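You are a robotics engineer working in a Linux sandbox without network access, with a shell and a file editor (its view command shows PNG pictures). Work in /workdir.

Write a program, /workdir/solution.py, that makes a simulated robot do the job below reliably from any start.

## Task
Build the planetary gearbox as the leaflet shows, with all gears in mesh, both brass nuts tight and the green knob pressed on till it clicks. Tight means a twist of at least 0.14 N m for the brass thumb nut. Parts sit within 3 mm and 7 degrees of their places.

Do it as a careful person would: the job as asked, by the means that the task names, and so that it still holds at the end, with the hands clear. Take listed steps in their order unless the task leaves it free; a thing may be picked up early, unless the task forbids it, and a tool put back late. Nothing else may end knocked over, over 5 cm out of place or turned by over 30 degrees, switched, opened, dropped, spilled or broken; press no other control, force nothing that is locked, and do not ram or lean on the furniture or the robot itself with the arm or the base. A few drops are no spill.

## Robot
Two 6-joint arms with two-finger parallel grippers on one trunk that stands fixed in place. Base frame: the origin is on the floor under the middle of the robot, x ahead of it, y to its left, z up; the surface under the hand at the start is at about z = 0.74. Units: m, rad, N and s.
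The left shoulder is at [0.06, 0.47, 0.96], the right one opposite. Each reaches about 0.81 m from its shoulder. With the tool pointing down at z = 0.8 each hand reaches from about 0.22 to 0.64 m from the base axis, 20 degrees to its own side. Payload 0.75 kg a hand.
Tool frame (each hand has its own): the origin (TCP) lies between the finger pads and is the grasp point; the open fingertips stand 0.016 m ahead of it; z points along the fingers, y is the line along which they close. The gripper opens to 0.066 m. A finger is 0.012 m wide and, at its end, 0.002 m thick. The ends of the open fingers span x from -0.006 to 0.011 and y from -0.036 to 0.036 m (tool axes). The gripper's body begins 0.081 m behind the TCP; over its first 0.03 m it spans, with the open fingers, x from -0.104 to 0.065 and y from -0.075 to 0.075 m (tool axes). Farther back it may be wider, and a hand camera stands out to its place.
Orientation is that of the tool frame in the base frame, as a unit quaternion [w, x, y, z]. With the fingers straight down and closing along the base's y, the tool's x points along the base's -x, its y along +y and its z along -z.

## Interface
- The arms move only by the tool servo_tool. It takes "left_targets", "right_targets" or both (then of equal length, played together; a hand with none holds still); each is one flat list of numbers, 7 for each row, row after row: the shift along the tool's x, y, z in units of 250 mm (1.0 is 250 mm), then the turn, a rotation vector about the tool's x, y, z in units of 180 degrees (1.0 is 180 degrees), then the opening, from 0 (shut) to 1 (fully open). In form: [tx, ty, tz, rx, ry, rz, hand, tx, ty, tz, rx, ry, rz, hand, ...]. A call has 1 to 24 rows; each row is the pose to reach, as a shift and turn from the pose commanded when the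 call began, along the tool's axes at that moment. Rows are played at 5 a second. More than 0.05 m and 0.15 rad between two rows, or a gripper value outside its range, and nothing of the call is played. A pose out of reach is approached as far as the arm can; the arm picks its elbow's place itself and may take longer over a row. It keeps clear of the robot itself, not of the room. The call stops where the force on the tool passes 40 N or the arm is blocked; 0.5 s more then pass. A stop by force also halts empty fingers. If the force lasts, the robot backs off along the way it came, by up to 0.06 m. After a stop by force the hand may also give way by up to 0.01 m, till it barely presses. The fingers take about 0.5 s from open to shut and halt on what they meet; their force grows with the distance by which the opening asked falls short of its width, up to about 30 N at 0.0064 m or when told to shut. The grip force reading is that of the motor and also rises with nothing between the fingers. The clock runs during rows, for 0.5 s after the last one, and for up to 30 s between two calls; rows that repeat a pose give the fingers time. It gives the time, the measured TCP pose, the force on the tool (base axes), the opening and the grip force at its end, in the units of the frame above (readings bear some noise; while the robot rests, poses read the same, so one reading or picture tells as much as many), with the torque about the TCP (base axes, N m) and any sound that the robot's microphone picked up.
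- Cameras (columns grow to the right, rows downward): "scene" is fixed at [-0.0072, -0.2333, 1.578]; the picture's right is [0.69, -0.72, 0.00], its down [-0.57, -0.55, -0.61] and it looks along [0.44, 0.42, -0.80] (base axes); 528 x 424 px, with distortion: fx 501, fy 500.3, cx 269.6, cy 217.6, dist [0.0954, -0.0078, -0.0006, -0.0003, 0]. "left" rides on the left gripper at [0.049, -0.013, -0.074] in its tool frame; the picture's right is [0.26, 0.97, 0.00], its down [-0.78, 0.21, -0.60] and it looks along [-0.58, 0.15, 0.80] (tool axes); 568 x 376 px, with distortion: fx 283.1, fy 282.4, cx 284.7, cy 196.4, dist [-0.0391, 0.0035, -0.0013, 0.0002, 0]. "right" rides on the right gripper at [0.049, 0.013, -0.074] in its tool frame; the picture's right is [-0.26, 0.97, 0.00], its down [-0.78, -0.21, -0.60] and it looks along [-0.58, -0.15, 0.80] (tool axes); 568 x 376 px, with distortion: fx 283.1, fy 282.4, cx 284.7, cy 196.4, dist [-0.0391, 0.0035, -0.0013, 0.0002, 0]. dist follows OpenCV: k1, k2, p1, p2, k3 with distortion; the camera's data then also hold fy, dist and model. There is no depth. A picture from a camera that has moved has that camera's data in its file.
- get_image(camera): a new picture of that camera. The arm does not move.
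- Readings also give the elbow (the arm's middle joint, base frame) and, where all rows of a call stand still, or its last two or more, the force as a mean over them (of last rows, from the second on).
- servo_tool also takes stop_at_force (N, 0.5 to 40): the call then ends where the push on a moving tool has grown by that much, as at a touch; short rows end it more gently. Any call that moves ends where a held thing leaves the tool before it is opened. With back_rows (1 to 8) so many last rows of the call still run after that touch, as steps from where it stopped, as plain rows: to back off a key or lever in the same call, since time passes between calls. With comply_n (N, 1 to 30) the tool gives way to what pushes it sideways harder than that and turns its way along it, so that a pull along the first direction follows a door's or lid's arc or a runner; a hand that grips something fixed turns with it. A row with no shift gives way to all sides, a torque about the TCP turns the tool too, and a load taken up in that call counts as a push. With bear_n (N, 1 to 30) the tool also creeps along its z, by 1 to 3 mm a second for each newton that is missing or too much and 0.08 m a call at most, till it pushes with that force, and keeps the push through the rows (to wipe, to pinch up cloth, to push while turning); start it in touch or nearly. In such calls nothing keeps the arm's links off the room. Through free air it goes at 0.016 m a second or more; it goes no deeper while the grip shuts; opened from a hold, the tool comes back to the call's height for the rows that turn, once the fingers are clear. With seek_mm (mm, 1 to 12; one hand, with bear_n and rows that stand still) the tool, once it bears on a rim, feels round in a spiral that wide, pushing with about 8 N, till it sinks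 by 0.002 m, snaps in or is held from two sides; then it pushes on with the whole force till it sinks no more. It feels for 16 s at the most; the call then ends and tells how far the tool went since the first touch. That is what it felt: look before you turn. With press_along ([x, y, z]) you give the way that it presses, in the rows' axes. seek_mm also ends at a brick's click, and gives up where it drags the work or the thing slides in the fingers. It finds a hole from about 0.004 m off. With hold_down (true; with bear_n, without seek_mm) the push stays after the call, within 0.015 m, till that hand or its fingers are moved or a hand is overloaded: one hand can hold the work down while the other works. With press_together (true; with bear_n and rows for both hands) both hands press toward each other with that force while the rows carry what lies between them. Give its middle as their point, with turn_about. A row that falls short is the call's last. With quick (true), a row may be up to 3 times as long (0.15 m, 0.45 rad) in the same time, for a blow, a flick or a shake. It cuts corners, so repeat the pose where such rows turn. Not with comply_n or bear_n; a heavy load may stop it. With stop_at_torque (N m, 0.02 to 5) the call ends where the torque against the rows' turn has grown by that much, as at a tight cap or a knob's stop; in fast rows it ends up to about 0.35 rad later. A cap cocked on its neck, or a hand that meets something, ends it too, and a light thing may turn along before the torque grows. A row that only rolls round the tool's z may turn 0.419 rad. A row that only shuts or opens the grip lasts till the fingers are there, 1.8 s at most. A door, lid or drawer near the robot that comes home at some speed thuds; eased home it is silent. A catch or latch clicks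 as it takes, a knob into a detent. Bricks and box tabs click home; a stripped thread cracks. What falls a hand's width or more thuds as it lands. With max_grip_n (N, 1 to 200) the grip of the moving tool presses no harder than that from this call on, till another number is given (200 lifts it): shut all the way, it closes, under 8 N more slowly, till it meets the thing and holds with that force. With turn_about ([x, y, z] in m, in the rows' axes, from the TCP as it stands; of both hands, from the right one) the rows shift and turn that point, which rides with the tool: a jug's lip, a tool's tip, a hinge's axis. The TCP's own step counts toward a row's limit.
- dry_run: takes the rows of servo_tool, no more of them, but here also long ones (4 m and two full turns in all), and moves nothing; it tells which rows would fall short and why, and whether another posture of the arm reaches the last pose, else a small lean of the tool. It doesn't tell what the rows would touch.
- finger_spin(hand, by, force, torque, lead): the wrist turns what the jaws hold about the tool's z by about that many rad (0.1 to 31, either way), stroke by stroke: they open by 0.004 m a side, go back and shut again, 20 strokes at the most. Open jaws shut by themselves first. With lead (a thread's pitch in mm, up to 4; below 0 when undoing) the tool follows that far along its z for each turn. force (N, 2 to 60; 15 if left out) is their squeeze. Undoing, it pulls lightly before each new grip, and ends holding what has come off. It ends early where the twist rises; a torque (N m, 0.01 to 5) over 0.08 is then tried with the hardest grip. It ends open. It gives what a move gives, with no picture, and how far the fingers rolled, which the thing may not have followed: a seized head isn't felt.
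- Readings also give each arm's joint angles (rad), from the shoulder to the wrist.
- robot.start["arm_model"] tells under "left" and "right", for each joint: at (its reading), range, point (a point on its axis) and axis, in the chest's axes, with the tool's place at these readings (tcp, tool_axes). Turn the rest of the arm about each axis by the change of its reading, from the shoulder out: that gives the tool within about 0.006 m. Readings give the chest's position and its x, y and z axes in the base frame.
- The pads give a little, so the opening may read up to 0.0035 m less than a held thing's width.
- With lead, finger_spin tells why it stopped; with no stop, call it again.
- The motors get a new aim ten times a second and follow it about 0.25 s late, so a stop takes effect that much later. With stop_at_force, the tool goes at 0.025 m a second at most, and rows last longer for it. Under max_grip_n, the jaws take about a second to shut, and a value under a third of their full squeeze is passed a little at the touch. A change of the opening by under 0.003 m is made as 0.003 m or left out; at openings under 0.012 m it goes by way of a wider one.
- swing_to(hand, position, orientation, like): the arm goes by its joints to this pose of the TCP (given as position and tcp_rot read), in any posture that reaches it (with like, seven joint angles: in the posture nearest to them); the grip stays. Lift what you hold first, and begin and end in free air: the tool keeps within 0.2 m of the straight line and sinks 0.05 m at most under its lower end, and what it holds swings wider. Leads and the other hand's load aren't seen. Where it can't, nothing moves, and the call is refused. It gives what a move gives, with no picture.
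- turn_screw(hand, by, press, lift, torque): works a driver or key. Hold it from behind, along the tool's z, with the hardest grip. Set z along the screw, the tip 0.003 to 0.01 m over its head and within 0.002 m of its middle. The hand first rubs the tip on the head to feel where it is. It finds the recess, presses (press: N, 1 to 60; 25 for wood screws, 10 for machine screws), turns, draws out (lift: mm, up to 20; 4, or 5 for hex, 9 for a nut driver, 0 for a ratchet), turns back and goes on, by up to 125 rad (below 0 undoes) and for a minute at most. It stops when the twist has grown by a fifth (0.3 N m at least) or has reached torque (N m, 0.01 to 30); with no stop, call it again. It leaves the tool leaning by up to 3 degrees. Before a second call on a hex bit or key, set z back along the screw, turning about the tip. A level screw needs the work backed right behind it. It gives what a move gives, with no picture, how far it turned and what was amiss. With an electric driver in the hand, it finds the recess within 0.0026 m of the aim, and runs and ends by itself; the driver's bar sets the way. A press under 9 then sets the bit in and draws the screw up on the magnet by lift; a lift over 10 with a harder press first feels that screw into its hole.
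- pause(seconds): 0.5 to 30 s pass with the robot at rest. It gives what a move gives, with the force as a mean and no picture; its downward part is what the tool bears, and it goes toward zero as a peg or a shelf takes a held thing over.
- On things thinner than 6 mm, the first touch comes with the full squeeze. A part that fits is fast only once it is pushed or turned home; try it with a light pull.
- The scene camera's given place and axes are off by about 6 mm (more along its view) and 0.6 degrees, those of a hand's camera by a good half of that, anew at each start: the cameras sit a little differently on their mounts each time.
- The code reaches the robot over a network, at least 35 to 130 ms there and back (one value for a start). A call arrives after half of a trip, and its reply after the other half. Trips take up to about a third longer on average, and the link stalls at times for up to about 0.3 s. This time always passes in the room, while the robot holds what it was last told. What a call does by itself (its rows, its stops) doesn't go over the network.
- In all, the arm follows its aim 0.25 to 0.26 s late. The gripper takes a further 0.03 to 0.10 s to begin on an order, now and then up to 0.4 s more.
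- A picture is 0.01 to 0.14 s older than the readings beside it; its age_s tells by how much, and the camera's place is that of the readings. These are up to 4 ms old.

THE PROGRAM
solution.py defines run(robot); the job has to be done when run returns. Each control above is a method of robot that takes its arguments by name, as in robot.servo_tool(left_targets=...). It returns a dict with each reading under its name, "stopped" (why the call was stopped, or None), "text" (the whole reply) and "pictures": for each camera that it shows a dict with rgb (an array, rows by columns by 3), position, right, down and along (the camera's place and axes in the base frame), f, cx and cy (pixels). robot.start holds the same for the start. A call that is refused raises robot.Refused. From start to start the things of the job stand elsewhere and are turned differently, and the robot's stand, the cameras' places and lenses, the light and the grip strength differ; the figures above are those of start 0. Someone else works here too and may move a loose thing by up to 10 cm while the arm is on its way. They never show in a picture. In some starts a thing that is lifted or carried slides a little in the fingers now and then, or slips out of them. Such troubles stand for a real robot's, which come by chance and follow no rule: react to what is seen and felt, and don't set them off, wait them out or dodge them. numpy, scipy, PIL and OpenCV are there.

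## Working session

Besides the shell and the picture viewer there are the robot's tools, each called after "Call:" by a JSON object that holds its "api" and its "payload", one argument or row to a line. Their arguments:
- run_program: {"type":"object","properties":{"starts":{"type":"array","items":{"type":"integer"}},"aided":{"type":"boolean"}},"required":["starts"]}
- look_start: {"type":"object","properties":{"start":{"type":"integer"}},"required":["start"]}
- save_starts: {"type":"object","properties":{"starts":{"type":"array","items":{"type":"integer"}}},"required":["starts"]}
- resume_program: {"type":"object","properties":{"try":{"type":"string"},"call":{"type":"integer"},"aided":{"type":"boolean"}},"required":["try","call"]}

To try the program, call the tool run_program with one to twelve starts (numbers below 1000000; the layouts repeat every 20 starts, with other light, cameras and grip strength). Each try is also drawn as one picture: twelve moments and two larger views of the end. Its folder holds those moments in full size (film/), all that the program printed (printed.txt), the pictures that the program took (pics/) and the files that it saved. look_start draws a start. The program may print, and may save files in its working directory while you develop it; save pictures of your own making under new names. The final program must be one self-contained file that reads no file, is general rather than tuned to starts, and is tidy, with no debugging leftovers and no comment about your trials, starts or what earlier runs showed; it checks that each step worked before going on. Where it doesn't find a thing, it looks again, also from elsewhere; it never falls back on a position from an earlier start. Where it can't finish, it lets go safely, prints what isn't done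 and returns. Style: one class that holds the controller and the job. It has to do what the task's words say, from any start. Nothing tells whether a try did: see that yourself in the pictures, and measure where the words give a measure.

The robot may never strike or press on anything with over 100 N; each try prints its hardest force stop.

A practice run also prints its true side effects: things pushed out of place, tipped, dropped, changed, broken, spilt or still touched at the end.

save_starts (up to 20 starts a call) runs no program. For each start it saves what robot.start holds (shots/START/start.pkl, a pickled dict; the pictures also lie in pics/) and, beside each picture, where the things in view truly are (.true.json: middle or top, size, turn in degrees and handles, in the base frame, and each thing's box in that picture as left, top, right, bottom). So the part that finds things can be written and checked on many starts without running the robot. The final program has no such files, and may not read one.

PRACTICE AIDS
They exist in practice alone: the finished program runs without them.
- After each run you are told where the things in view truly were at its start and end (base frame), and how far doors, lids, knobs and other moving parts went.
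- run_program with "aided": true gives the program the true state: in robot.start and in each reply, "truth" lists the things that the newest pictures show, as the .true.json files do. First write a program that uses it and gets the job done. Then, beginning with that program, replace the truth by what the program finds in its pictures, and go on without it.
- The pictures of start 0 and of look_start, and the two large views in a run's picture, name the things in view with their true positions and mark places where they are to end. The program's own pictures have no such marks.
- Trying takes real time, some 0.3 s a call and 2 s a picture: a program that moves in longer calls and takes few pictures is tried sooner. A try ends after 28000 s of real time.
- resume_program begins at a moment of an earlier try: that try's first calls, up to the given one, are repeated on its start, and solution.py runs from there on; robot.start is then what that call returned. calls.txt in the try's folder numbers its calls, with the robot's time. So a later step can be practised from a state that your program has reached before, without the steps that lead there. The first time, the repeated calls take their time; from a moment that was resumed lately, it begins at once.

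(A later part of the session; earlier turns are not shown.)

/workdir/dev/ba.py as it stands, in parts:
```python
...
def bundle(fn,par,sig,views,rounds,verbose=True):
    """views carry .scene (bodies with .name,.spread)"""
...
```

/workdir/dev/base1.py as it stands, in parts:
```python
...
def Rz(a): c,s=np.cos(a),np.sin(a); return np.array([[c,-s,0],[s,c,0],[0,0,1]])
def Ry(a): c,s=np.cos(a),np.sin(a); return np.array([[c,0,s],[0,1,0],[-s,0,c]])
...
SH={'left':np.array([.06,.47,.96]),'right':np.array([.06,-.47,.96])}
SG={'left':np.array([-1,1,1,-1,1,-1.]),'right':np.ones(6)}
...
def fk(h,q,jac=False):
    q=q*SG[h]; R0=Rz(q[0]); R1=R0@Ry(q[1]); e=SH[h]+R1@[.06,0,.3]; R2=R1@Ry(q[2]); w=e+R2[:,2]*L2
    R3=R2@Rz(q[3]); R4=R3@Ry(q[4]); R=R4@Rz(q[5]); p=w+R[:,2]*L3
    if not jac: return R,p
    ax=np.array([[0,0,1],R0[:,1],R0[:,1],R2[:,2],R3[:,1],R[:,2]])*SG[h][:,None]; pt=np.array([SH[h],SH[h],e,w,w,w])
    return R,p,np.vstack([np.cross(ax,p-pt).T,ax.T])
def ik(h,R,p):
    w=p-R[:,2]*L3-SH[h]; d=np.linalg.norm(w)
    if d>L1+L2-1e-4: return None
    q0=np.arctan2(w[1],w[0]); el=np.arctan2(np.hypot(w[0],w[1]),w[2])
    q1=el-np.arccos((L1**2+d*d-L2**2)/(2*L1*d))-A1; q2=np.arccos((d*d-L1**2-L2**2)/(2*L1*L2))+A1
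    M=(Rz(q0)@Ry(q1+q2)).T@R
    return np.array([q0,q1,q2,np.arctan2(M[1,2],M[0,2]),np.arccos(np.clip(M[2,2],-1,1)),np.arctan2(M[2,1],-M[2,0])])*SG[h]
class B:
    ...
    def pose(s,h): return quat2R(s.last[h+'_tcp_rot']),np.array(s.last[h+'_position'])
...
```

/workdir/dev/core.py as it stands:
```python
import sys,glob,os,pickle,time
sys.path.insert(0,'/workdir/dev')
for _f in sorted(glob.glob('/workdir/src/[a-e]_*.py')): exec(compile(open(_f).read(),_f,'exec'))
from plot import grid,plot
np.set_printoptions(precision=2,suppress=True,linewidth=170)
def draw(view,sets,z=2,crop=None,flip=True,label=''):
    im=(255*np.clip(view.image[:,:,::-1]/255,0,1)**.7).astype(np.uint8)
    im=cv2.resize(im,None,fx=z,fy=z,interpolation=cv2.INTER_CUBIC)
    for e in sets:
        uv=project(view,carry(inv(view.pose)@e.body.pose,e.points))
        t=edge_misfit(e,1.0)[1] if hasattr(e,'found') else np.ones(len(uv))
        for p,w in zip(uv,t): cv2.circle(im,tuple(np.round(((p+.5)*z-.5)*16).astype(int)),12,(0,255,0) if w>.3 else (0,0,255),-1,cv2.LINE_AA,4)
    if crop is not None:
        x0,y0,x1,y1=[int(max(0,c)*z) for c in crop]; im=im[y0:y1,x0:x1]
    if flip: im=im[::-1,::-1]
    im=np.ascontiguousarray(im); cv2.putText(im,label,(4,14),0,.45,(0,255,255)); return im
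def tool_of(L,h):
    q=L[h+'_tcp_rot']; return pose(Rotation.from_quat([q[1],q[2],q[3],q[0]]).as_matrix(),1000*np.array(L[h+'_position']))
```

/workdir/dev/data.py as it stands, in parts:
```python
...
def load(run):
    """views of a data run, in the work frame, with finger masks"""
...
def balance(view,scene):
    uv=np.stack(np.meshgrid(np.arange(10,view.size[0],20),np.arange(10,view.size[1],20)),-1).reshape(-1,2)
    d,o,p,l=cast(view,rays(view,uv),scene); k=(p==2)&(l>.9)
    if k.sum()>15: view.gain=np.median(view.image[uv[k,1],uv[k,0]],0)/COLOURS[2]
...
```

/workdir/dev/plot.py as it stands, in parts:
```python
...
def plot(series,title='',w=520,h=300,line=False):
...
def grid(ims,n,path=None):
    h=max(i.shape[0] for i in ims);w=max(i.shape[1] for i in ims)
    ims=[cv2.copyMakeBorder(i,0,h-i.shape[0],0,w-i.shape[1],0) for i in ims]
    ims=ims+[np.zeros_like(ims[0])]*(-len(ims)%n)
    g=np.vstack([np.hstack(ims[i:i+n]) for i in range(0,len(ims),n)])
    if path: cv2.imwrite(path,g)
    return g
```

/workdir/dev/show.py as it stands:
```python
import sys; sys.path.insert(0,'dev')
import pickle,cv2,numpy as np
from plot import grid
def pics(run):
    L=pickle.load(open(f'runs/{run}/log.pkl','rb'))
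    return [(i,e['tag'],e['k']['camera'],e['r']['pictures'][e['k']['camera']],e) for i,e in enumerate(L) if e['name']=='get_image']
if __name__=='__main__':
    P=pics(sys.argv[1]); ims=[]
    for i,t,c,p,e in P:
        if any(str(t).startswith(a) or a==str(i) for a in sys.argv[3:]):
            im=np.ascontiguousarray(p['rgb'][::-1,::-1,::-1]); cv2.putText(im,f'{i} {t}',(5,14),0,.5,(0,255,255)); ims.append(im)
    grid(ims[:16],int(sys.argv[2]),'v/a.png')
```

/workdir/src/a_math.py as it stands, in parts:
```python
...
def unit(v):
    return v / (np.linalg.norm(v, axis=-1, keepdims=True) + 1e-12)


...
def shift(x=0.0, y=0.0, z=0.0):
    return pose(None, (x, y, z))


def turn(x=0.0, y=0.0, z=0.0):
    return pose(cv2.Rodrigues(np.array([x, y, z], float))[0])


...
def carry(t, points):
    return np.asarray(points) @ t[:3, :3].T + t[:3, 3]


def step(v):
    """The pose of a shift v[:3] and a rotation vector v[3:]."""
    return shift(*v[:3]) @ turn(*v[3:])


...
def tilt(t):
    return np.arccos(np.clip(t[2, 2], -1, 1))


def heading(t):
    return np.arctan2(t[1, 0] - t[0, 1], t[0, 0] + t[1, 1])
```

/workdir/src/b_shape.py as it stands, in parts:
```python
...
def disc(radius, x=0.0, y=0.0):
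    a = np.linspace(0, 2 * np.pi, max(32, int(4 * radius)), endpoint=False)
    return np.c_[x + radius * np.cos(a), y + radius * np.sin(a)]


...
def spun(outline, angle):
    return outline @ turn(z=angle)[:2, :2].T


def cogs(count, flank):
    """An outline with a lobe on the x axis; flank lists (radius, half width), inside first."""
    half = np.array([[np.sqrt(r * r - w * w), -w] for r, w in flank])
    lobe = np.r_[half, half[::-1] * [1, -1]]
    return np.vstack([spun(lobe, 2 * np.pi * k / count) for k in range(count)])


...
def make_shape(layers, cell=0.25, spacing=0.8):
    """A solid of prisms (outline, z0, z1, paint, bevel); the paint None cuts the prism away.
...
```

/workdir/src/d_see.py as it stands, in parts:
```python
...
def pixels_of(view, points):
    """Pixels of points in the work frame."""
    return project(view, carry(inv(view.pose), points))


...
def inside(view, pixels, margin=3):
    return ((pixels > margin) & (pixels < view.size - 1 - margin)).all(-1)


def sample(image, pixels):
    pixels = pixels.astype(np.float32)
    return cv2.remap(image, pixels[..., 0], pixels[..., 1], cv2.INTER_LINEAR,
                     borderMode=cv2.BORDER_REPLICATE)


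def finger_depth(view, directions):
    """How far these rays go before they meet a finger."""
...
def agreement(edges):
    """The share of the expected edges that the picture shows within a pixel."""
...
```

```bash
cd /workdir; cat > dev/t6.py <<'E'
from data import *
import base1 as B
from scipy.optimize import least_squares
par,reg=pickle.load(open('dev/ba1.pkl','rb')); reg={(r,i):p for r,i,p,g in reg}
I={}
for run in ('006_start9','006_start13','006_start2'):
    A=load(run)
    for h in('left','right'):
        M=[inv(v.tool)@v.read for v in A if v.cam==h]; nom=pose(Rotation.from_matrix([m[:3,:3] for m in M]).mean().as_matrix(),np.mean([m[:3,3] for m in M],0))
        G=np.array([gap(nom,m) for m in M]); print(run,h,nom[:3,3],'spread',G.std(0)*[1,1,1,1e3,1e3,1e3])
        I[run,h]=[v for v in A if v.cam==h and (run,v.i) in reg]
        for v in I[run,h]: v.nom=nom; v.true=inv(v.W)@reg[run,v.i]
def FK(h,q):
    R,p=B.fk(h,q); return pose(R,p*1000)
def tau(h,q):
    qq=q*B.SG[h]; R0=B.Rz(qq[0]); R1=R0@B.Ry(qq[1]); e=R1@[.06,0,.3]; R2=R1@B.Ry(qq[2]); w=e+R2[:,2]*.3; R3=R2@B.Rz(qq[3]); R4=R3@B.Ry(qq[4]); R=R4@B.Rz(qq[5])
    ax=np.array([[0,0,1],R0[:,1],R0[:,1],R2[:,2],R3[:,1],R[:,2]])*B.SG[h][:,None]; pt=np.array([0*e,0*e,e,w,w,w]); t=np.zeros(6)
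    for m,p,n in ((.9,e*.7,2),(.8,(e+w)/2,3),(.8,w+R@[-.01,0,.08],6)): t[:n]+=(np.cross(p-pt,[0,0,-9.8*m])*ax).sum(1)[:n]
    return t
for src in('joints','tool','cam'):
    for vs in I.values():
        for v in vs:
            T=inv(v.W)@(v.tool if src=='tool' else v.read@inv(v.nom)); v.qq=v.q if src=='joints' else B.ik(v.cam,T[:3,:3],T[:3,3]/1000); v.tau=tau(v.cam,v.qq)
    def res(x):
        out=[]
        for j,vs in enumerate(I.values()):
            y=x[6+15*j:21+15*j]
            for v in vs: out.append(gap(shift(*y[12:])@FK(v.cam,v.qq+y[:6]+x[:6]*v.tau)@shift(2.3,0,16)@v.mount@step(y[6:12]),v.true)/[.5,.5,.5,.002,.002,.002])
        return np.r_[np.ravel(out),(x[6:].reshape(-1,15)/([.03]*6+[.7]*3+[.004]*3+[1]*3)).ravel(),x[:6]/.03]
    r=least_squares(res,np.zeros(6+15*6),max_nfev=6); n=sum(map(len,I.values()))
    print(src,(r.fun[:6*n].reshape(-1,6)*[.5,.5,.5,2,2,2]).std(0),'flex',r.x[:6]*1000)
print(r.x[6:].reshape(-1,15)*([1e3]*6+[1]*3+[1e3]*3+[1]*3)); print(v.tau)
E
time python3 dev/t6.py
```

```text
006_start9 left [ 48.6  -12.54 -74.32] spread [0.16 0.23 0.14 0.74 0.8  0.9 ]
006_start9 right [ 49.22  12.72 -74.13] spread [0.25 0.22 0.19 0.77 0.7  0.95]
006_start13 left [ 48.74 -13.18 -74.35] spread [0.19 0.23 0.2  0.9  0.86 0.83]
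006_start13 right [ 47.98  12.76 -74.14] spread [0.18 0.18 0.18 0.87 0.85 0.86]
006_start2 left [ 48.33 -12.72 -74.34] spread [0.18 0.17 0.16 1.05 0.82 0.98]
006_start2 right [ 48.96  13.46 -74.13] spread [0.26 0.2  0.19 0.91 0.95 0.57]
joints [0.47 0.42 0.47 1.43 1.3  1.17] flex [ 0.    0.03  1.42 19.48  0.83  4.21]
tool [0.49 0.38 0.36 1.25 1.39 1.22] flex [ 0.   -0.01  0.07 19.52  2.61  4.48]
cam [0.46 0.38 0.37 1.18 1.08 1.  ] flex [ 0.   -0.    0.13 19.71  2.87  3.75]
[[ -1.19  -2.86  -1.53  -4.95  31.48  19.57   0.76  -0.27  -1.     2.57  -1.39  -2.94   4.39  -1.11   0.41]
 [-15.57  -1.69  -6.08  60.69 -24.83  39.17  -0.6   -1.09  -1.49  -1.14   1.87   3.62  -4.92  -3.6    0.23]
 [  6.04   2.68  -1.89 -28.11  -6.73 -12.88  -0.01  -0.7   -1.31   2.13  -1.36  -0.55  -2.21  -1.18   0.55]
 [  7.94   1.41  -2.23  -8.86 -11.75   4.57   0.24  -0.44  -0.23  -1.98  -0.54  -0.71  -1.38  -1.17   0.16]
 [ -8.2   -2.91  -0.62  39.74 -21.74  13.29   0.5   -0.32  -1.26   2.85  -1.16  -2.23  -3.4    3.25   1.4 ]
 [ 11.5   -0.08   3.61  -5.66 -32.98   6.71   0.53  -1.08  -1.18  -7.81  -1.39  -1.93  -2.84  -0.97   0.24]]
[ 0.    8.55  3.49  0.    0.05 -0.  ]
real	0m9.693s
user	0m11.124s
sys	0m0.320s
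```

```bash
cd /workdir; cat >> dev/t6.py <<'E'
out={}
for j,(run,h) in enumerate(I):
    y=r.x[6+15*j:21+15*j]; nom=I[run,h][0].nom
    for v in load(run):
        if v.cam!=h: continue
        T=inv(v.W)@v.read@inv(nom); q=B.ik(h,T[:3,:3],T[:3,3]/1000)
        out[run,v.i]=v.W@shift(*y[12:])@FK(h,q+y[:6]+r.x[:6]*tau(h,q))@shift(2.3,0,16)@v.mount@step(y[6:12])
pickle.dump(out,open('dev/cams.pkl','wb'))
E
python3 dev/t6.py > /dev/null
cat > dev/parts.py <<'E'
from ba import *
par=dict(px=55.6,py=74.5,pz=6.5,er=9.5,ew=9.2,stud=62,w1=54,w0=47.2,wz=24,m1=38.8,m0=34.6,mz=14,s1=17.9,s0=13.3,sz=11.1,sr=2.8,top=54,bx0=56,bx1=62.6,by0=75,by1=81.6,bl=59.1,bk=40.1,bz=5.3,
 X=130,Y=320,lx0=-125,lx1=-111,ly=65,ax=-100,ay=145,ad=40,ar=8.3,ai=5.3,az=6,cx=-70,cy=258,cr=15,ci=5.5,cz=9,ux=-35,uy=-285,ur=11.5,ui=5.5,uz=7,
 b2=11,b1=7,b0=5, kz=7,kw=7.5,kb=9,kh=11,ks=5.3,kf=9,kc=5.3,kcf=11,kstub=5,
 g0=11.9,g0w=2.3,g1w=1.8,g2=17.2,g2w=.5,gb=5.3, r0=42.8,r0w=.5,r1w=1.8,r2=48,r2w=3.2,ro=54,rer=9.5,rew=9.2,reh=3.5,
 u0=5,u1=19,u2=35,us=5,um=6,ut=4, vo=54,vi=46,vz=9,vw=5,vs0=3,vs=9,vh=11.5,vb=6.5,ver=9.5,vew=9.2,veh=3.5,vez=9, nr=9.8,nc=6.5,nz=4,nb=3,Kr=15.8)
sig=dict(X=.2,Y=.3,stud=0,top=0,kf=0,kcf=0,w1=0,wz=.3)
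def fn(p):
    p=Record(**p); sides=(-1,1)
    board=[(box(-p.X,p.X,-p.Y,p.Y),TABLE,0,'wood',0),(box(p.lx0,p.lx1,-p.ly,p.ly),-1,0,'label',0)]
    for sx in sides:
        for sy in sides:
            for x0,x1,y0,y1 in ((p.bx0,p.bx1,p.bl,p.by1),(p.bk,p.bx1,p.by0,p.by1)):
                board.append((box(*sorted((sx*x0,sx*x1)),*sorted((sy*y0,sy*y1))),0,p.bz,'orange',0))
    for x,y,o,i,z in [(p.ax,p.ay+k*p.ad,p.ar,p.ai,p.az) for k in(-1,0,1)]+[(p.cx,p.cy,p.cr,p.ci,p.cz),(p.ux,p.uy,p.ur,p.ui,p.uz)]:
        board+=[(disc(o,x,y),0,z,'grey',0),(disc(i,x,y),0,z,None,0),(disc(i,x,y),-1,0,'wood',0)]
    def ears(r,w,z0,z1,paint): return [(disc(r,0,s*p.stud),z0,z1,paint,0) for s in sides]+[(box(-w,w,*sorted((s*50,s*p.stud))),z0,z1,paint,0) for s in sides]
    h=[(box(-p.px,p.px,-p.py,p.py),0,p.pz,'plate',0)]+ears(p.er,p.ew,p.pz,p.wz,'black')
    for o,i,z in ((p.w1,p.w0,p.wz),(p.m1,p.m0,p.mz),(p.s1,p.s0,p.sz)):
        h+=[(disc(o),p.pz,z,'black',0),(disc(i),p.pz,z,None,0),(disc(i),0,p.pz,'plate',0)]
    h+=[(disc(p.sr,0,s*p.stud),p.wz,p.top,'steel',1) for s in sides]
    S=dict(board=board,housing=h)
    S['bearing']=[(disc(13),0,8,'steel',.5),(disc(p.b2),0,8,'black',0),(disc(p.b1),0,8,'steel',0),(disc(p.b0),0,8,None,.5)]
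    c=[(disc(p.kstub),0,p.kz,'teal',.7),(disc(p.kh),p.kz,17,'teal',0)]
    for k in range(3): c+=[(spun(o,k*120*DEG),p.kz,17,'teal',0) for o in (box(0,30,-p.kw,p.kw),disc(p.kb,30))]
    S['carrier']=c+[(spun(disc(p.ks,30),k*120*DEG),p.kf,17,None,.7) for k in range(3)]+[(disc(p.kc),p.kcf,17,None,.7)]
    S['axle']=[(disc(5),0,24,'steel',1)]
    gear=cogs(12,[(p.g0,p.g0w),(15,p.g1w),(p.g2,p.g2w)])
    S['planet']=[(gear,0,14,'orange',.4),(disc(p.gb),0,14,None,.7)]
    S['ring']=[(disc(p.ro),0,14,'grey',0)]+ears(p.rer,p.rew,0,14,'grey')+[(disc(p.reh,0,s*p.stud),0,14,None,.7) for s in sides]+[(spun(cogs(36,[(p.r0,3.72-p.r0w),(45,3.93-p.r1w),(p.r2,4.19-p.r2w)]),PH),0,14,None,.4)]
    S['sun']=[(disc(p.us),0,p.u0,'yellow',.7),(gear,p.u0,p.u1,'yellow',.4),(disc(p.um),p.u1,p.u2,'yellow',.3),(disc(p.ut),p.u2,46,'yellow',.7)]
    S['cover']=[(disc(p.vo),0,p.vz,'white',0),(disc(p.vi),0,p.vz,None,0)]+ears(p.ver,p.vew,0,p.vez,'white')+[(b,p.vs0,p.vs,'white',0) for b in(box(-p.vw,p.vw,-48,48),box(-48,48,-p.vw,p.vw))]+[(disc(p.vh),p.vs0,13,'white',.3),(disc(p.vb),0,13,None,.7)]+[(disc(p.veh,0,s*p.stud),0,p.vez,None,.7) for s in sides]
    S['nut']=[(disc(p.nc),0,p.nz,'brass',.3),(disc(p.nr),p.nz,13,'brass',.7),(disc(p.nb),0,13,None,.5)]
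    S['knob']=[(disc(p.Kr),0,14,'green',1)]
    return S
PH=0
HT=dict(bearing=8,carrier=17,axle=24,planet=14,ring=14,sun=46,cover=13,nut=13,knob=14)
def kind(n):
    for a,b in (('bearing',)*2,('carrier',)*2,('axle',)*2,('planet gear','planet'),('ring gear','ring'),('sun',)*2,('cover',)*2,('nut',)*2,('knob',)*2):
        if a in n: return b
E
cat > dev/t7.py <<'E'
from parts import *
K={k:make_shape(l,*((.5,1.5) if k=='board' else ())) for k,l in fn(par).items()}
cams=pickle.load(open('dev/cams.pkl','rb')); views=[]; ims=[]
for run in ('006_start9','006_start13','006_start2'):
    fixed=[Record(shape=K['housing'],pose=np.eye(4),name='housing',spread=[1,1,.001,1e-5,1e-5,.01]),Record(shape=K['board'],pose=np.eye(4),name='board',spread=[1e-3]*3+[1e-5]*3)]
    V=[v for v in load(run) if v.cam!='scene' and v.tag!='fingers']; inst={}
    for v in V:
        v.pose=cams[run,v.i]; v.spread=[.7,.7,.7,.002,.002,.002]; balance(v,fixed); v.scene=list(fixed)
        if v.tag in('survey','housing'): views.append(v); continue
        for t in v.truth:
            k=kind(t['name']); c=carry(v.W,1000*np.array(t['centre']))
            if k and np.linalg.norm(c-carry(v.tool,[0,0,0]))<125:
                inst.setdefault((k,tuple(np.round(c)),t['yaw'],t['tilt']),[]).append(v)
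        views.append(v)
    last=np.ones(3)
    for v in V:
        if (v.gain==1).all(): v.gain=last
        last=v.gain
    for (k,c,yaw,tl),vs in inst.items():
        if len(vs)<2: continue
        b=Record(shape=K[k],name=k); best=(-1,None); use=vs[-3:]
        yaws={'carrier':(0,30,60,90),'planet':(0,15),'sun':(0,15),'ring':(yaw+90,),'cover':(yaw+90,)}.get(k,(0,))
        for d in (range(0,360,45) if 3<tl<177 else (0,)):
            for y in yaws:
                b.pose=shift(*c)@turn(*(tl*DEG*np.array([np.cos(d*DEG),np.sin(d*DEG),0])))@turn(z=y*DEG)@shift(z=-HT[k]/2)
                sets=fit(use,[b],[b]+fixed,[b],np.diag(np.array([1,1,1]+[.3 if 3<tl<177 else .002]*2+[.3])**2),(8,3),150)[2]
                sc=sum(agreement(e) for e in sets)/len(use)
                if sc>best[0]: best=(sc,b.pose)
        b.pose=best[1]; print(run[9:],k,np.array(c),tl,len(vs),round(best[0],2),round(tilt(b.pose)/DEG),carry(b.pose,[0,0,HT[k]/2])-c)
        if tl==0: b.pose=shift(*b.pose[:2,3],0 if c[2]>HT[k]/2-3 else -12)@turn(z=heading(b.pose)); b.spread=[2,2,.05,1e-4,1e-4,.1]
        if best[0]>.25:
            for v in vs: v.scene.insert(0,b)
for v in views:
    for b in v.scene: b.shape=None
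pickle.dump(views,open('dev/views.pkl','wb'))
E
time python3 dev/t7.py
```

```text
9 axle [-153.  192.   -7.] 91 7 0.29 99 [-0.43  1.59  0.79]
9 carrier [-55. 238.  10.] 8 5 0.12 11 [ 1.12 -1.47 -0.39]
9 axle [-140.  301.    0.] 0 13 0.21 0 [1.18 0.01 0.26]
9 ring [ 62. 195.   7.] 0 2 0.1 0 [-0.64 -2.97  0.05]
9 axle [ 21. 289.  12.] 0 10 0.53 0 [-0.65  0.37  0.47]
9 ring [ 56. 201.   7.] 0 5 0.32 0 [-2.75  0.    2.49]
9 bearing [-64. 311.   4.] 0 14 0.62 0 [-0.03  0.23  0.87]
9 carrier [-55. 237.  10.] 10 8 0.2 9 [ 1.1  -1.37 -0.01]
9 sun [-107. -379.    5.] 90 6 0.31 88 [ 2.57 -2.14  0.11]
9 nut [-142. -261.   -6.] 0 13 0.35 0 [-0.04  0.42  0.92]
9 knob [-109. -216.    7.] 0 18 0.54 0 [-0.43  0.92  2.48]
9 planet [ -55. -223.    7.] 0 14 0.55 0 [ 0.85 -0.29  0.35]
9 planet [-154. -154.   -5.] 0 13 0.41 0 [-0.28 -0.33 -0.18]
9 cover [  90. -244.    6.] 0 2 0.35 0 [0.78 0.57 2.33]
9 planet [ -35. -120.    7.] 0 5 0.55 0 [0.74 0.04 0.21]
9 nut [-122. -109.    6.] 0 10 0.18 0 [0.4  0.13 0.68]
13 ring [ 79. 247.   7.] 0 2 0.15 0 [-0.22  1.38 -0.55]
13 carrier [-148.  248.   -3.] 14 4 0.13 14 [3.72 0.49 2.23]
13 sun [ -44. -374.   11.] 0 6 0.39 0 [0.76 1.09 1.77]
13 knob [-141. -304.    2.] 29 10 0.0 29 [0. 0. 0.]
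13 cover [  92. -259.    6.] 0 2 0.34 0 [ 0.07  1.13 -0.11]
13 planet [ -35. -230.    7.] 0 12 0.45 0 [-0.39  1.23  0.19]
13 cover [  89. -261.    6.] 0 2 0.32 0 [-0.02  1.51 -0.6 ]
13 planet [ -35. -175.    7.] 0 12 0.44 0 [-0.56  1.04 -0.17]
13 nut [ -81. -188.    6.] 0 10 0.3 0 [-0.56  0.79  0.71]
13 planet [ -35. -120.    7.] 0 8 0.52 0 [-0.47  1.29 -0.37]
13 axle [  4. -99.  12.] 0 3 0.49 0 [-0.78  0.66 -0.14]
13 planet [ -38. -233.    7.] 0 2 0.38 0 [-0.71  1.21 -0.82]
13 nut [ -81. -189.    6.] 0 4 0.17 0 [-1.28 -0.23  2.91]
13 nut [-154.  -75.   -6.] 180 4 0.51 180 [-1.39  0.72  1.34]
2 axle [-152.  146.   -7.] 90 10 0.3 87 [-0.1   0.93  0.07]
2 carrier [-144.  218.   -2.] 15 9 0.1 7 [ 3.89  2.57 -0.68]
2 axle [-35. 147.  12.] 0 5 0.51 0 [-0.03  0.64  0.79]
2 bearing [-40. 112.   4.] 0 4 0.61 0 [0.77 0.27 0.83]
2 axle [ 11. 148.  12.] 0 7 0.42 0 [1.45 1.36 0.33]
2 ring [ 54. 249.   7.] 0 2 0.12 0 [-0.97  0.17 -1.5 ]
2 sun [ -48. -390.    1.] 117 7 0.24 111 [ 0.53 -0.72  0.43]
2 knob [ -82. -281.    7.] 0 16 0.0 0 [0. 0. 0.]
2 planet [ -35. -230.    7.] 0 13 0.31 0 [ 0.74  0.97 -2.38]
2 nut [-149. -223.   -6.] 0 12 0.13 0 [-0.05 -1.46  1.33]
2 planet [ -35. -175.    7.] 0 10 0.44 0 [ 0.47  2.1  -1.32]
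2 cover [  83. -221.    6.] 0 2 0.3 0 [0.4  2.84 1.22]
2 nut [  31. -113.    6.] 0 4 0.39 0 [ 0.66  3.   -0.71]
2 cover [  71. -227.    6.] 0 3 0.26 0 [0.06 2.1  0.04]
2 planet [ -36. -231.    7.] 0 2 0.36 0 [-0.17  1.06 -1.2 ]
real	0m7.455s
user	0m6.706s
sys	0m0.945s
```

```bash
cd /workdir; python3 - <<'E'
import re
s=open('dev/t7.py').read()
s=s.replace("if k and np.linalg.norm(c-carry(v.tool,[0,0,0]))<125:","if k and np.linalg.norm(c-carry(v.tool,[0,0,0]))<125 and inside(v,pixels_of(v,c),25) and carry(inv(v.pose),c)[2]>30 and finger_depth(v,unit(c-v.pose[:3,3])[None])[0]>1e4:")
s=s.replace("use=vs[-3:]","use=sorted(vs,key=lambda v:np.linalg.norm(c-v.pose[:3,3]))[:3]")
s=s.replace("        if tl==0: b.pose","        v=use[0]; u=pixels_of(v,np.array(c)); R=45 if k not in('ring','cover','carrier') else 90; ims.append(draw(v,fit([v],[b],[b]+fixed,[],np.zeros((0,0)),(3,))[2],225/2/R,(u[0]-R,u[1]-R,u[0]+R,u[1]+R),label=f'{run[9:]} {k} {best[0]:.2f}'))\n        if tl==0: b.pose")
s=s.replace("print(run[9:],k,np.array(c)","0 and print(run[9:],k,np.array(c)")
s+="grid(ims,8,'v/a.png')\n"
open('dev/t7.py','w').write(s)
E
python3 dev/t7.py
```

```text
(no output)
```

View /workdir/v/a.png

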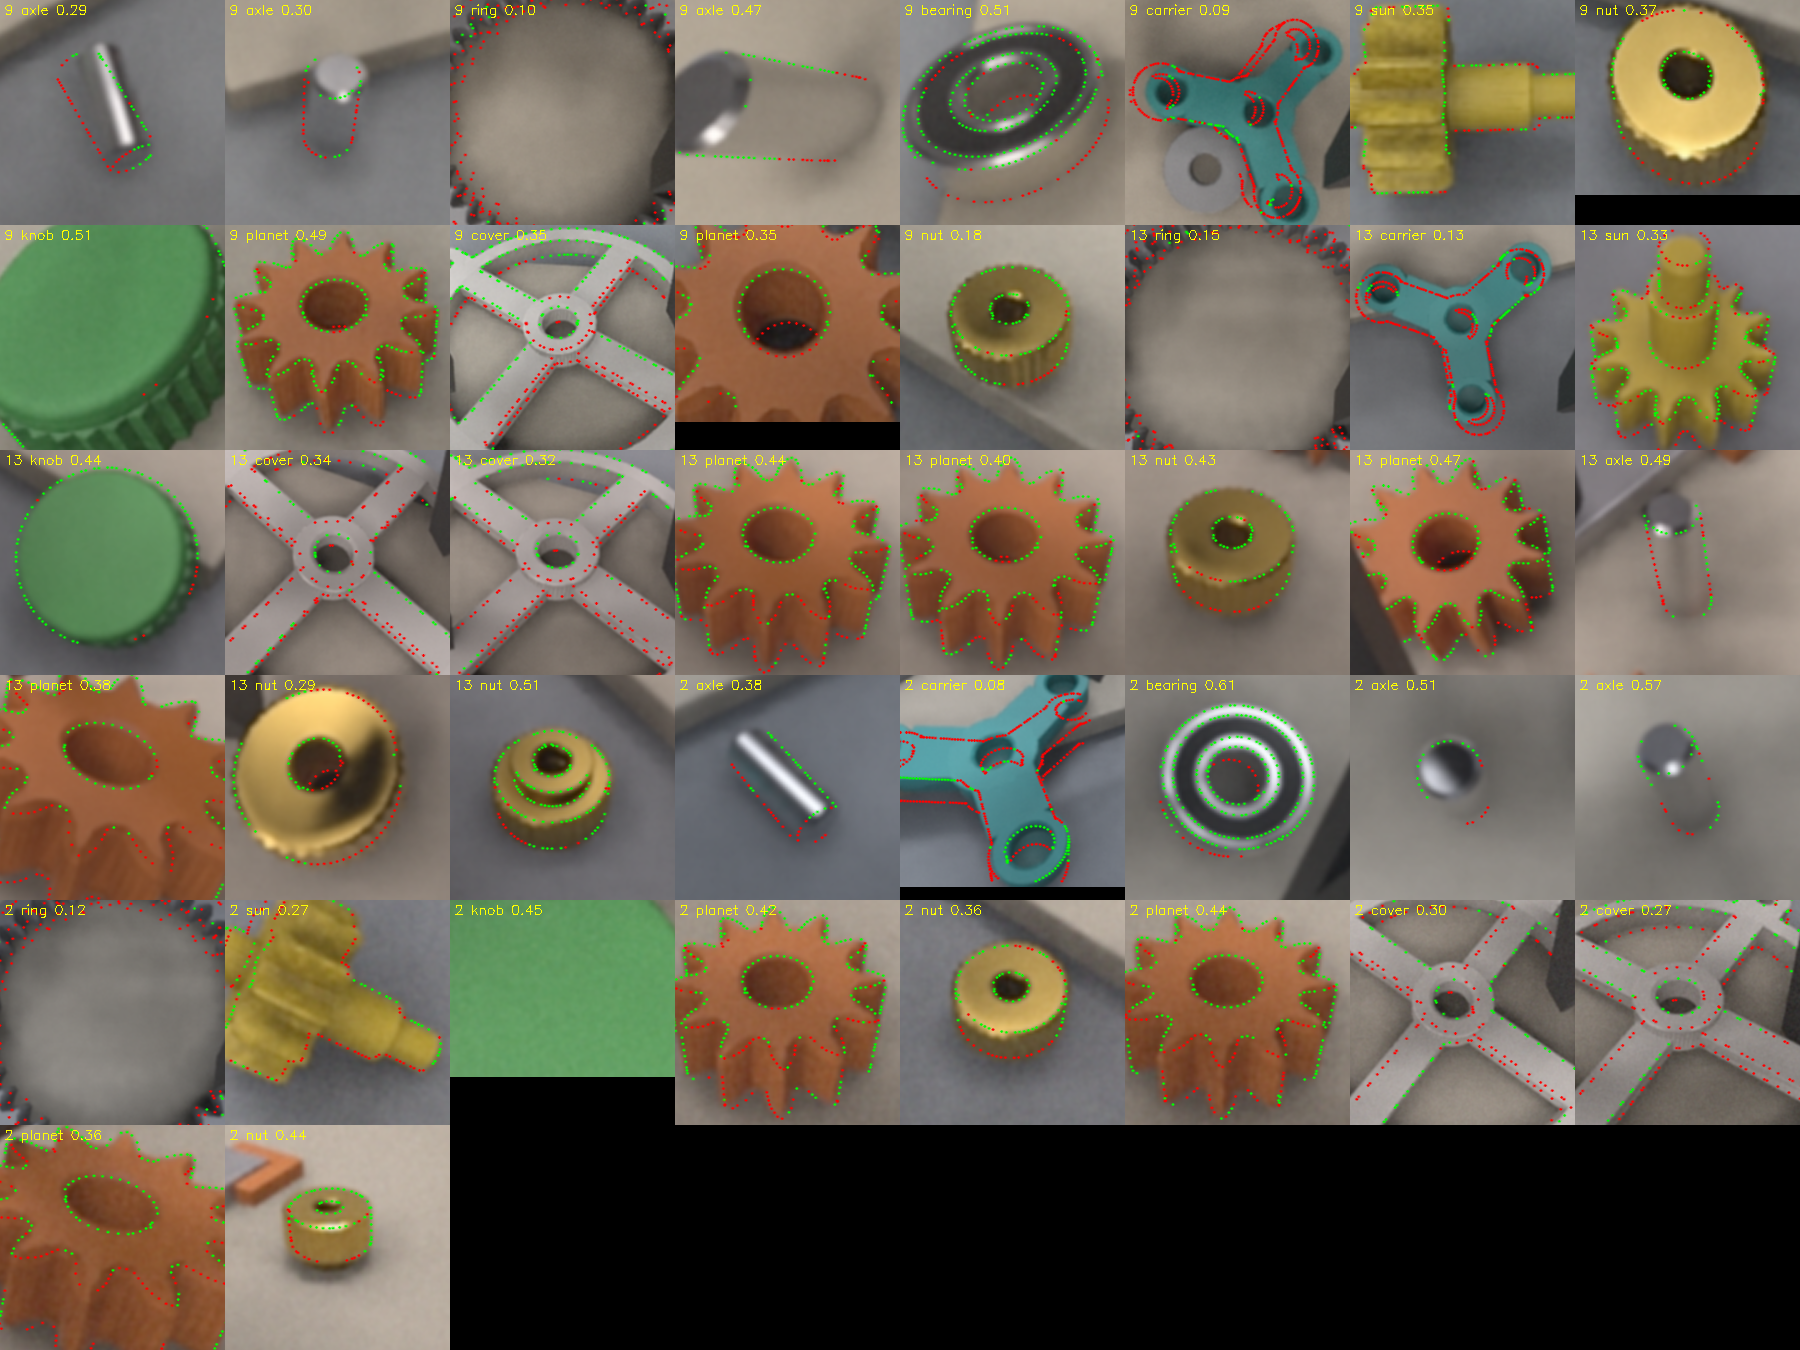

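```bash
cd /workdir; python3 - <<'E'
s=open('dev/t7.py').read()
s=s.replace("@turn(z=y*DEG)@shift(z=-HT[k]/2)","@turn(z=y*DEG)@shift(-7.5*(k=='carrier'),0,-HT[k]/2)")
s=s.replace("'carrier':(0,30,60,90)","'carrier':(yaw+90,yaw-90)").replace("(yaw+90,),'cover'","(yaw+90,yaw+95,yaw+85),'cover'")
s=s.replace("if tl==0: b.pose","if k in('ring','carrier'): print(k,yaw,heading(b.pose)/DEG,best[0])\n        if tl==0: b.pose")
s=s.replace("R=45 if k not in('ring','cover','carrier') else 90; ims.append(draw(v,fit([v],[b],[b]+fixed,[],np.zeros((0,0)),(3,))[2],225/2/R","R=170 if k!='carrier' else 90; k in('ring','cover','carrier') and ims.append(draw(v,fit([v],[b],[b]+fixed,[],np.zeros((0,0)),(3,))[2],580/2/R").replace("grid(ims,8","grid(ims[:6],3")
open('dev/t7.py','w').write(s)
E
sed -i 's/^PH=0/PH=5*DEG/' dev/parts.py; python3 dev/t7.py
```

```text
ring -90.0 -0.032601188348984934 0.31606831262027585
carrier -33.0 56.92850355902022 0.41383239266680377
ring 63.0 152.87238624923015 0.3968272745937505
carrier 84.0 173.84330131197058 0.3084414260171526
carrier 98.0 -171.72307513505595 0.3404438429051165
ring -25.0 65.43397025255288 0.3651778635889755
```

```bash
cd /workdir; cat > dev/t8.py <<'E'
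from parts import *
views=pickle.load(open('dev/views.pkl','rb'))
K=bundle(fn,par,sig,views,[(6,3)]*3+[(4,2)]*3+[(3,1.4)]*3+[(3,1)]*3)
pickle.dump(par,open('dev/par.pkl','wb'))
C={}
for v in views:
    for e in v.sets:
        for s in (0,1):
            c=sample(v.image,(e.uv+e.normal*(2*s-1)*2.5)[None])[0]/v.gain
            l=e.colours[s]/v.gain/COLOURS[e.paint[s]]
            for p,x,ll in zip(e.paint[s],c,l[:,0]): C.setdefault((list(PAINTS)[p],'top' if ll>.9 else 'side'),[]).append(x)
for k in sorted(C): print(k,len(C[k]),np.median(C[k],0).round(),np.percentile(np.mean(C[k],1),[10,90]).round())
ims=[]
for v in views:
    if (v.run[9:],v.i) in (('9',57),('9',66),('13',106),('13',88),('9',137),('13',115)): ims.append(draw(v,v.sets,2.2,(130,40,430,300)))
grid(ims,3,'v/a.png')
for v in views:
    del v.sets
    for b in v.scene: b.shape=None
pickle.dump(views,open('dev/views2.pkl','wb'))
E
time python3 dev/t8.py
```

```text
px=55.72(0.02) py=74.62(0.02) pz=6.15(0.02) er=9.45(0.02) ew=9.05(0.02) w0=47.27(0.01) wz=23.71(0.02) m1=38.89(0.01) m0=34.65(0.01) mz=13.71(0.03) s1=17.89(0.01) s0=13.43(0.01) sz=10.80(0.04) sr=2.71(0.01) bx0=55.91(0.02) bx1=62.68(0.02) by0=74.74(0.18) by1=81.43(0.03) bl=59.15(0.03) bk=40.15(0.03) bz=4.95(0.02) X=129.79(0.02) Y=319.65(0.04) lx0=-125.03(0.03) lx1=-110.90(0.02) ly=65.02(0.04) ax=-100.04(0.02) ay=144.99(0.03) ad=39.94(0.02) ar=8.96(0.01) ai=5.57(0.01) az=7.92(0.03) cx=-69.89(0.04) cy=254.97(0.04) cr=14.90(0.02) ci=5.55(0.03) cz=8.72(0.04) ux=-34.69(0.04) uy=-285.31(0.04) ur=12.03(0.01) ui=5.60(0.02) uz=8.63(0.03) b2=12.44(0.01) b1=7.15(0.02) b0=6.96(0.02) kz=7.73(0.11) kw=7.98(0.01) kb=8.97(0.01) kh=12.02(0.03) ks=5.21(0.02) kc=4.85(0.03) kstub=6.01(0.11) g0=12.17(0.01) g0w=1.99(0.01) g1w=0.92(0.01) g2=17.17(0.01) g2w=0.64(0.01) gb=5.11(0.01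) r0=43.92(0.06) r0w=1.14(0.08) r1w=0.87(0.04) r2=48.00(0.04) r2w=3.40(0.04) ro=54.28(0.04) rer=9.63(0.05) rew=9.04(0.08) reh=2.99(0.04) u0=7.16(0.06) u1=21.34(0.06) u2=35.56(0.10) us=4.49(0.05) um=6.02(0.03) ut=4.03(0.03) vo=54.03(0.02) vi=47.01(0.02) vz=9.14(0.04) vw=6.01(0.01) vs0=-0.78(0.11) vs=9.28(0.04) vh=13.10(0.03) vb=6.24(0.03) ver=9.56(0.02) vew=9.11(0.03) veh=3.11(0.02) vez=9.06(0.05) nr=10.34(0.01) nc=6.85(0.05) nz=4.09(0.06) nb=3.10(0.01) Kr=15.39(0.01)
{'housing': 0.55, 'board': 0.6, 'axle': 0.46, 'ring': 0.42, 'carrier': 0.51, 'bearing': 0.48, 'sun': 0.4, 'knob': 0.55, 'nut': 0.55, 'planet': 0.58, 'cover': 0.58}
('black', 'side') 21815 [32. 30. 31.] [21. 72.]
('black', 'top') 25862 [62. 59. 59.] [44. 84.]
('brass', 'side') 1854 [76. 60. 30.] [19. 99.]
('brass', 'top') 2170 [176. 139.  65.] [ 79. 232.]
('green', 'side') 980 [40. 77. 37.] [36. 73.]
('green', 'top') 1273 [ 77. 143.  75.] [ 73. 114.]
('grey', 'side') 10305 [64. 60. 58.] [ 39. 100.]
('grey', 'top') 10371 [137. 134. 133.] [107. 158.]
('label', 'top') 3330 [230. 220. 209.] [190. 240.]
('orange', 'side') 16407 [117.  60.  31.] [ 46. 107.]
('orange', 'top') 18746 [186. 105.  63.] [ 88. 142.]
('plate', 'side') 6521 [116. 105.  95.] [ 87. 140.]
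('plate', 'top') 28017 [134. 128. 129.] [ 73. 189.]
('steel', 'side') 4619 [106.  99.  92.] [ 40. 151.]
('steel', 'top') 2086 [119. 113. 107.] [ 68. 187.]
('table', 'top') 32548 [111. 110. 109.] [ 61. 151.]
('teal', 'side') 2703 [24. 57. 55.] [32. 74.]
('teal', 'top') 4105 [ 61. 130. 126.] [ 60. 122.]
('white', 'side') 3289 [121. 111.  98.] [ 70. 149.]
('white', 'top') 3987 [201. 188. 175.] [155. 221.]
('wood', 'side') 14213 [78. 73. 67.] [ 44. 102.]
('wood', 'top') 67973 [164. 150. 132.] [ 81. 180.]
('yellow', 'side') 1301 [115.  94.  31.] [ 53. 135.]
('yellow', 'top') 2177 [148. 120.  40.] [ 75. 133.]
real	1m7.826s
user	2m10.395s
sys	0m1.169s
```

View /workdir/v/a.png

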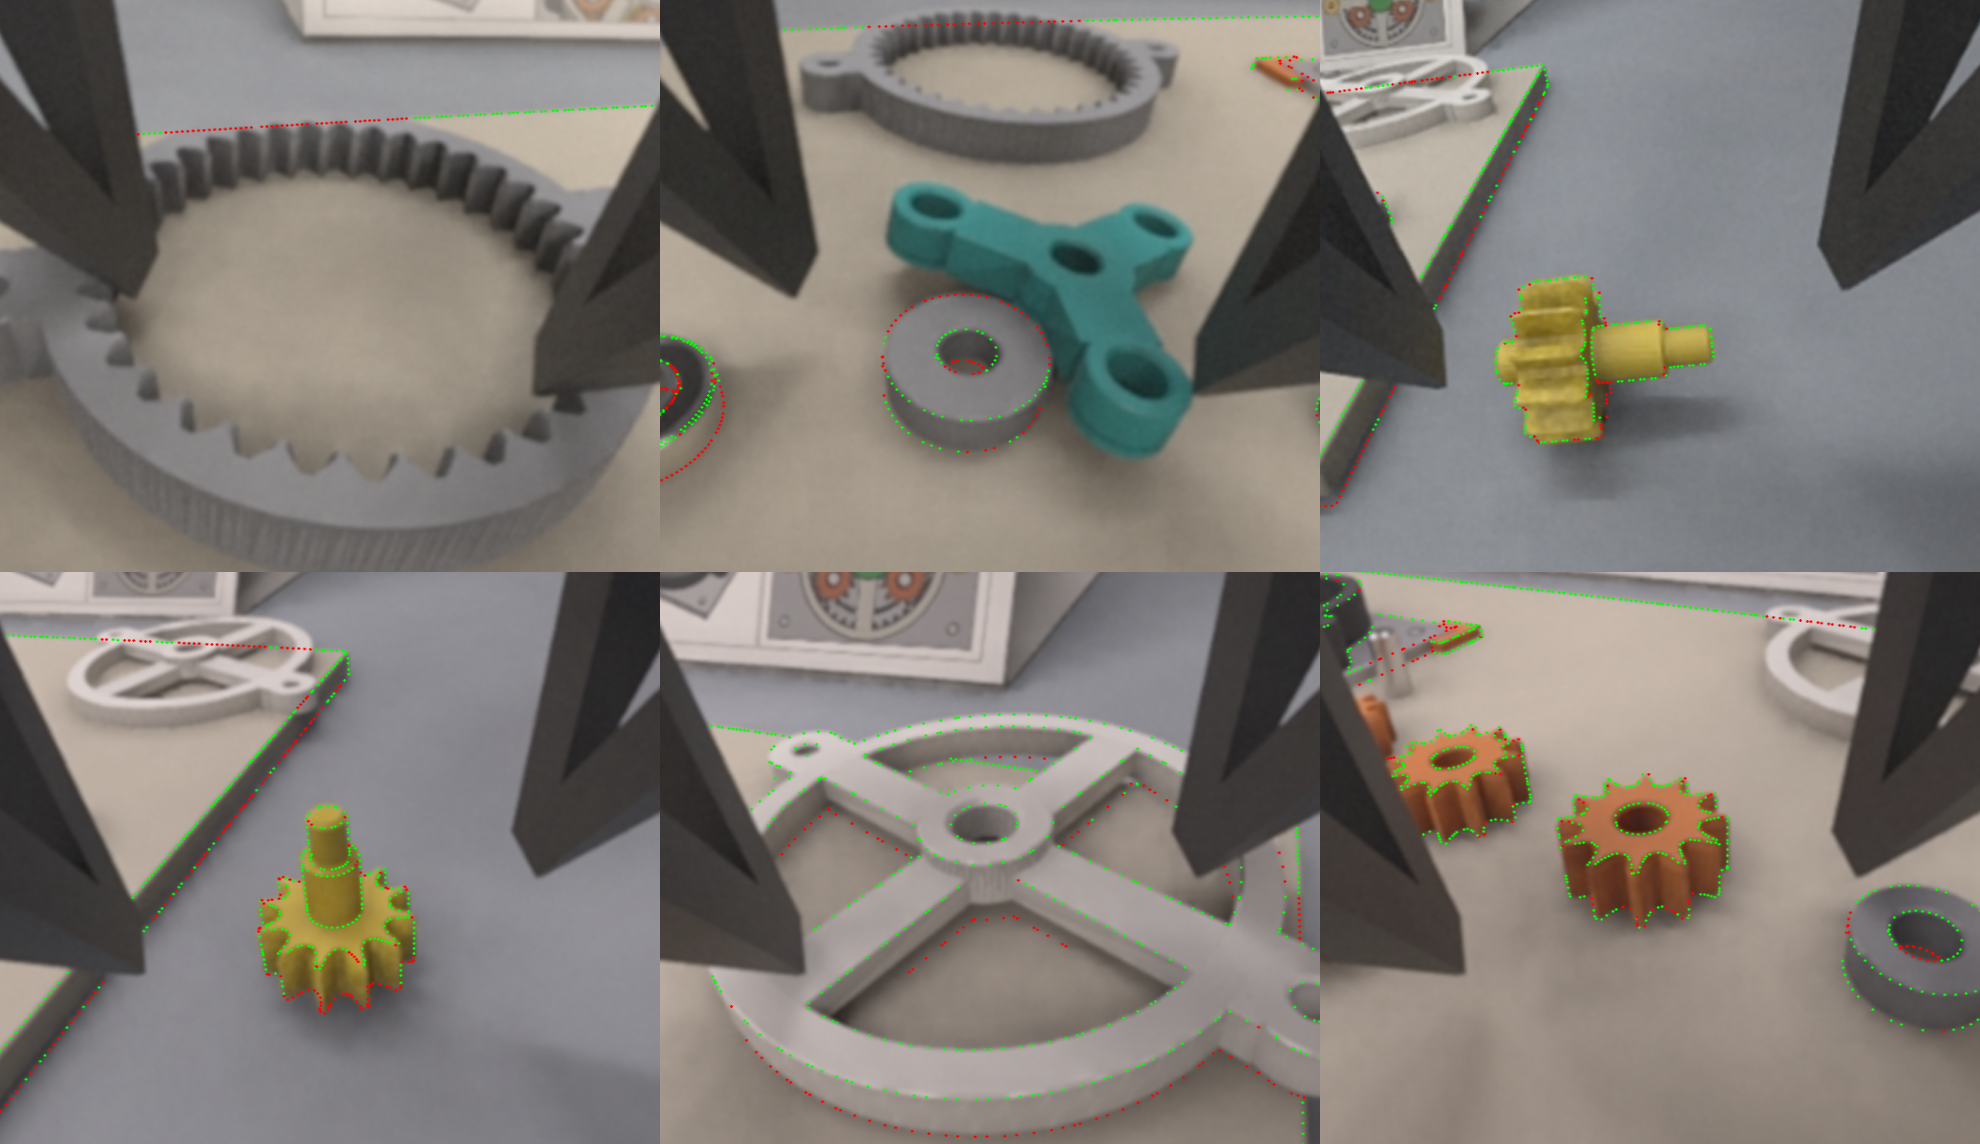

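```bash
cd /workdir
cat > dev/t9.py <<'E'
from core import *
import base1 as B
from scipy.optimize import least_squares
exec(open('dev/t6.py').read().split('def tau')[1].split('for src')[0].join(['def tau','']))
D=[]
for run in ('006_start9','006_start13','006_start2'):
    L=pickle.load(open(f'runs/{run}/log.pkl','rb')); prev={}
    for e in L:
        if e['name']!='servo_tool': continue
        h='left' if 'left_targets' in e['k'] else 'right'; q=np.delete(e['last'][h+'_joint angles'],2); T=tool_of(e['last'],h)
        D.append((run,h,q,T,B.ik(h,*e['cmd'][h]),prev.get(h),len(e['k'][h+'_targets'])//7,e['r']['stopped'])); prev[h]=q
def fk(h,q,x):
    q=q*B.SG[h]; R0=B.Rz(q[0]); R1=R0@B.Ry(q[1]); e=B.SH[h]*1000+x[:3]*[1,1 if h=='left' else -1,1]+R1@[60+x[3],0,300+x[4]]; R2=R1@B.Ry(q[2]); w=e+R2[:,2]*(300+x[5])
    R=R2@B.Rz(q[3])@B.Ry(q[4])@B.Rz(q[5]); return pose(R,w+R@[x[6],x[7],200+x[8]])
r=least_squares(lambda x:np.ravel([gap(fk(h,q,x),T)[:3] for _,h,q,T,*_ in D]),np.zeros(9),max_nfev=3); print(r.x,r.fun.std())
ims=[]
for j in range(6):
    S=[]
    for run in ('006_start9','006_start13','006_start2'):
      for hh in('left','right'):
        P=[(tau(h,q)[j] if j in(1,2,4) else np.clip((q-p)[j],-.2,.2),1000*(c-q)[j]) for r_,h,q,T,c,p,n,st in D if r_==run and h==hh and p is not None and c is not None and not st and abs(q-p)[j]>.015]
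        S.append(np.array(P).T)
    ims.append(plot(S,f'joint {j}',600,380))
grid(ims,3,'v/a.png')
E
python3 dev/t9.py
```

```text
[ 0.01  0.01 -0.08 -0.46  0.02  0.04 -0.06 -0.   -0.36] 0.2871808895397101
```

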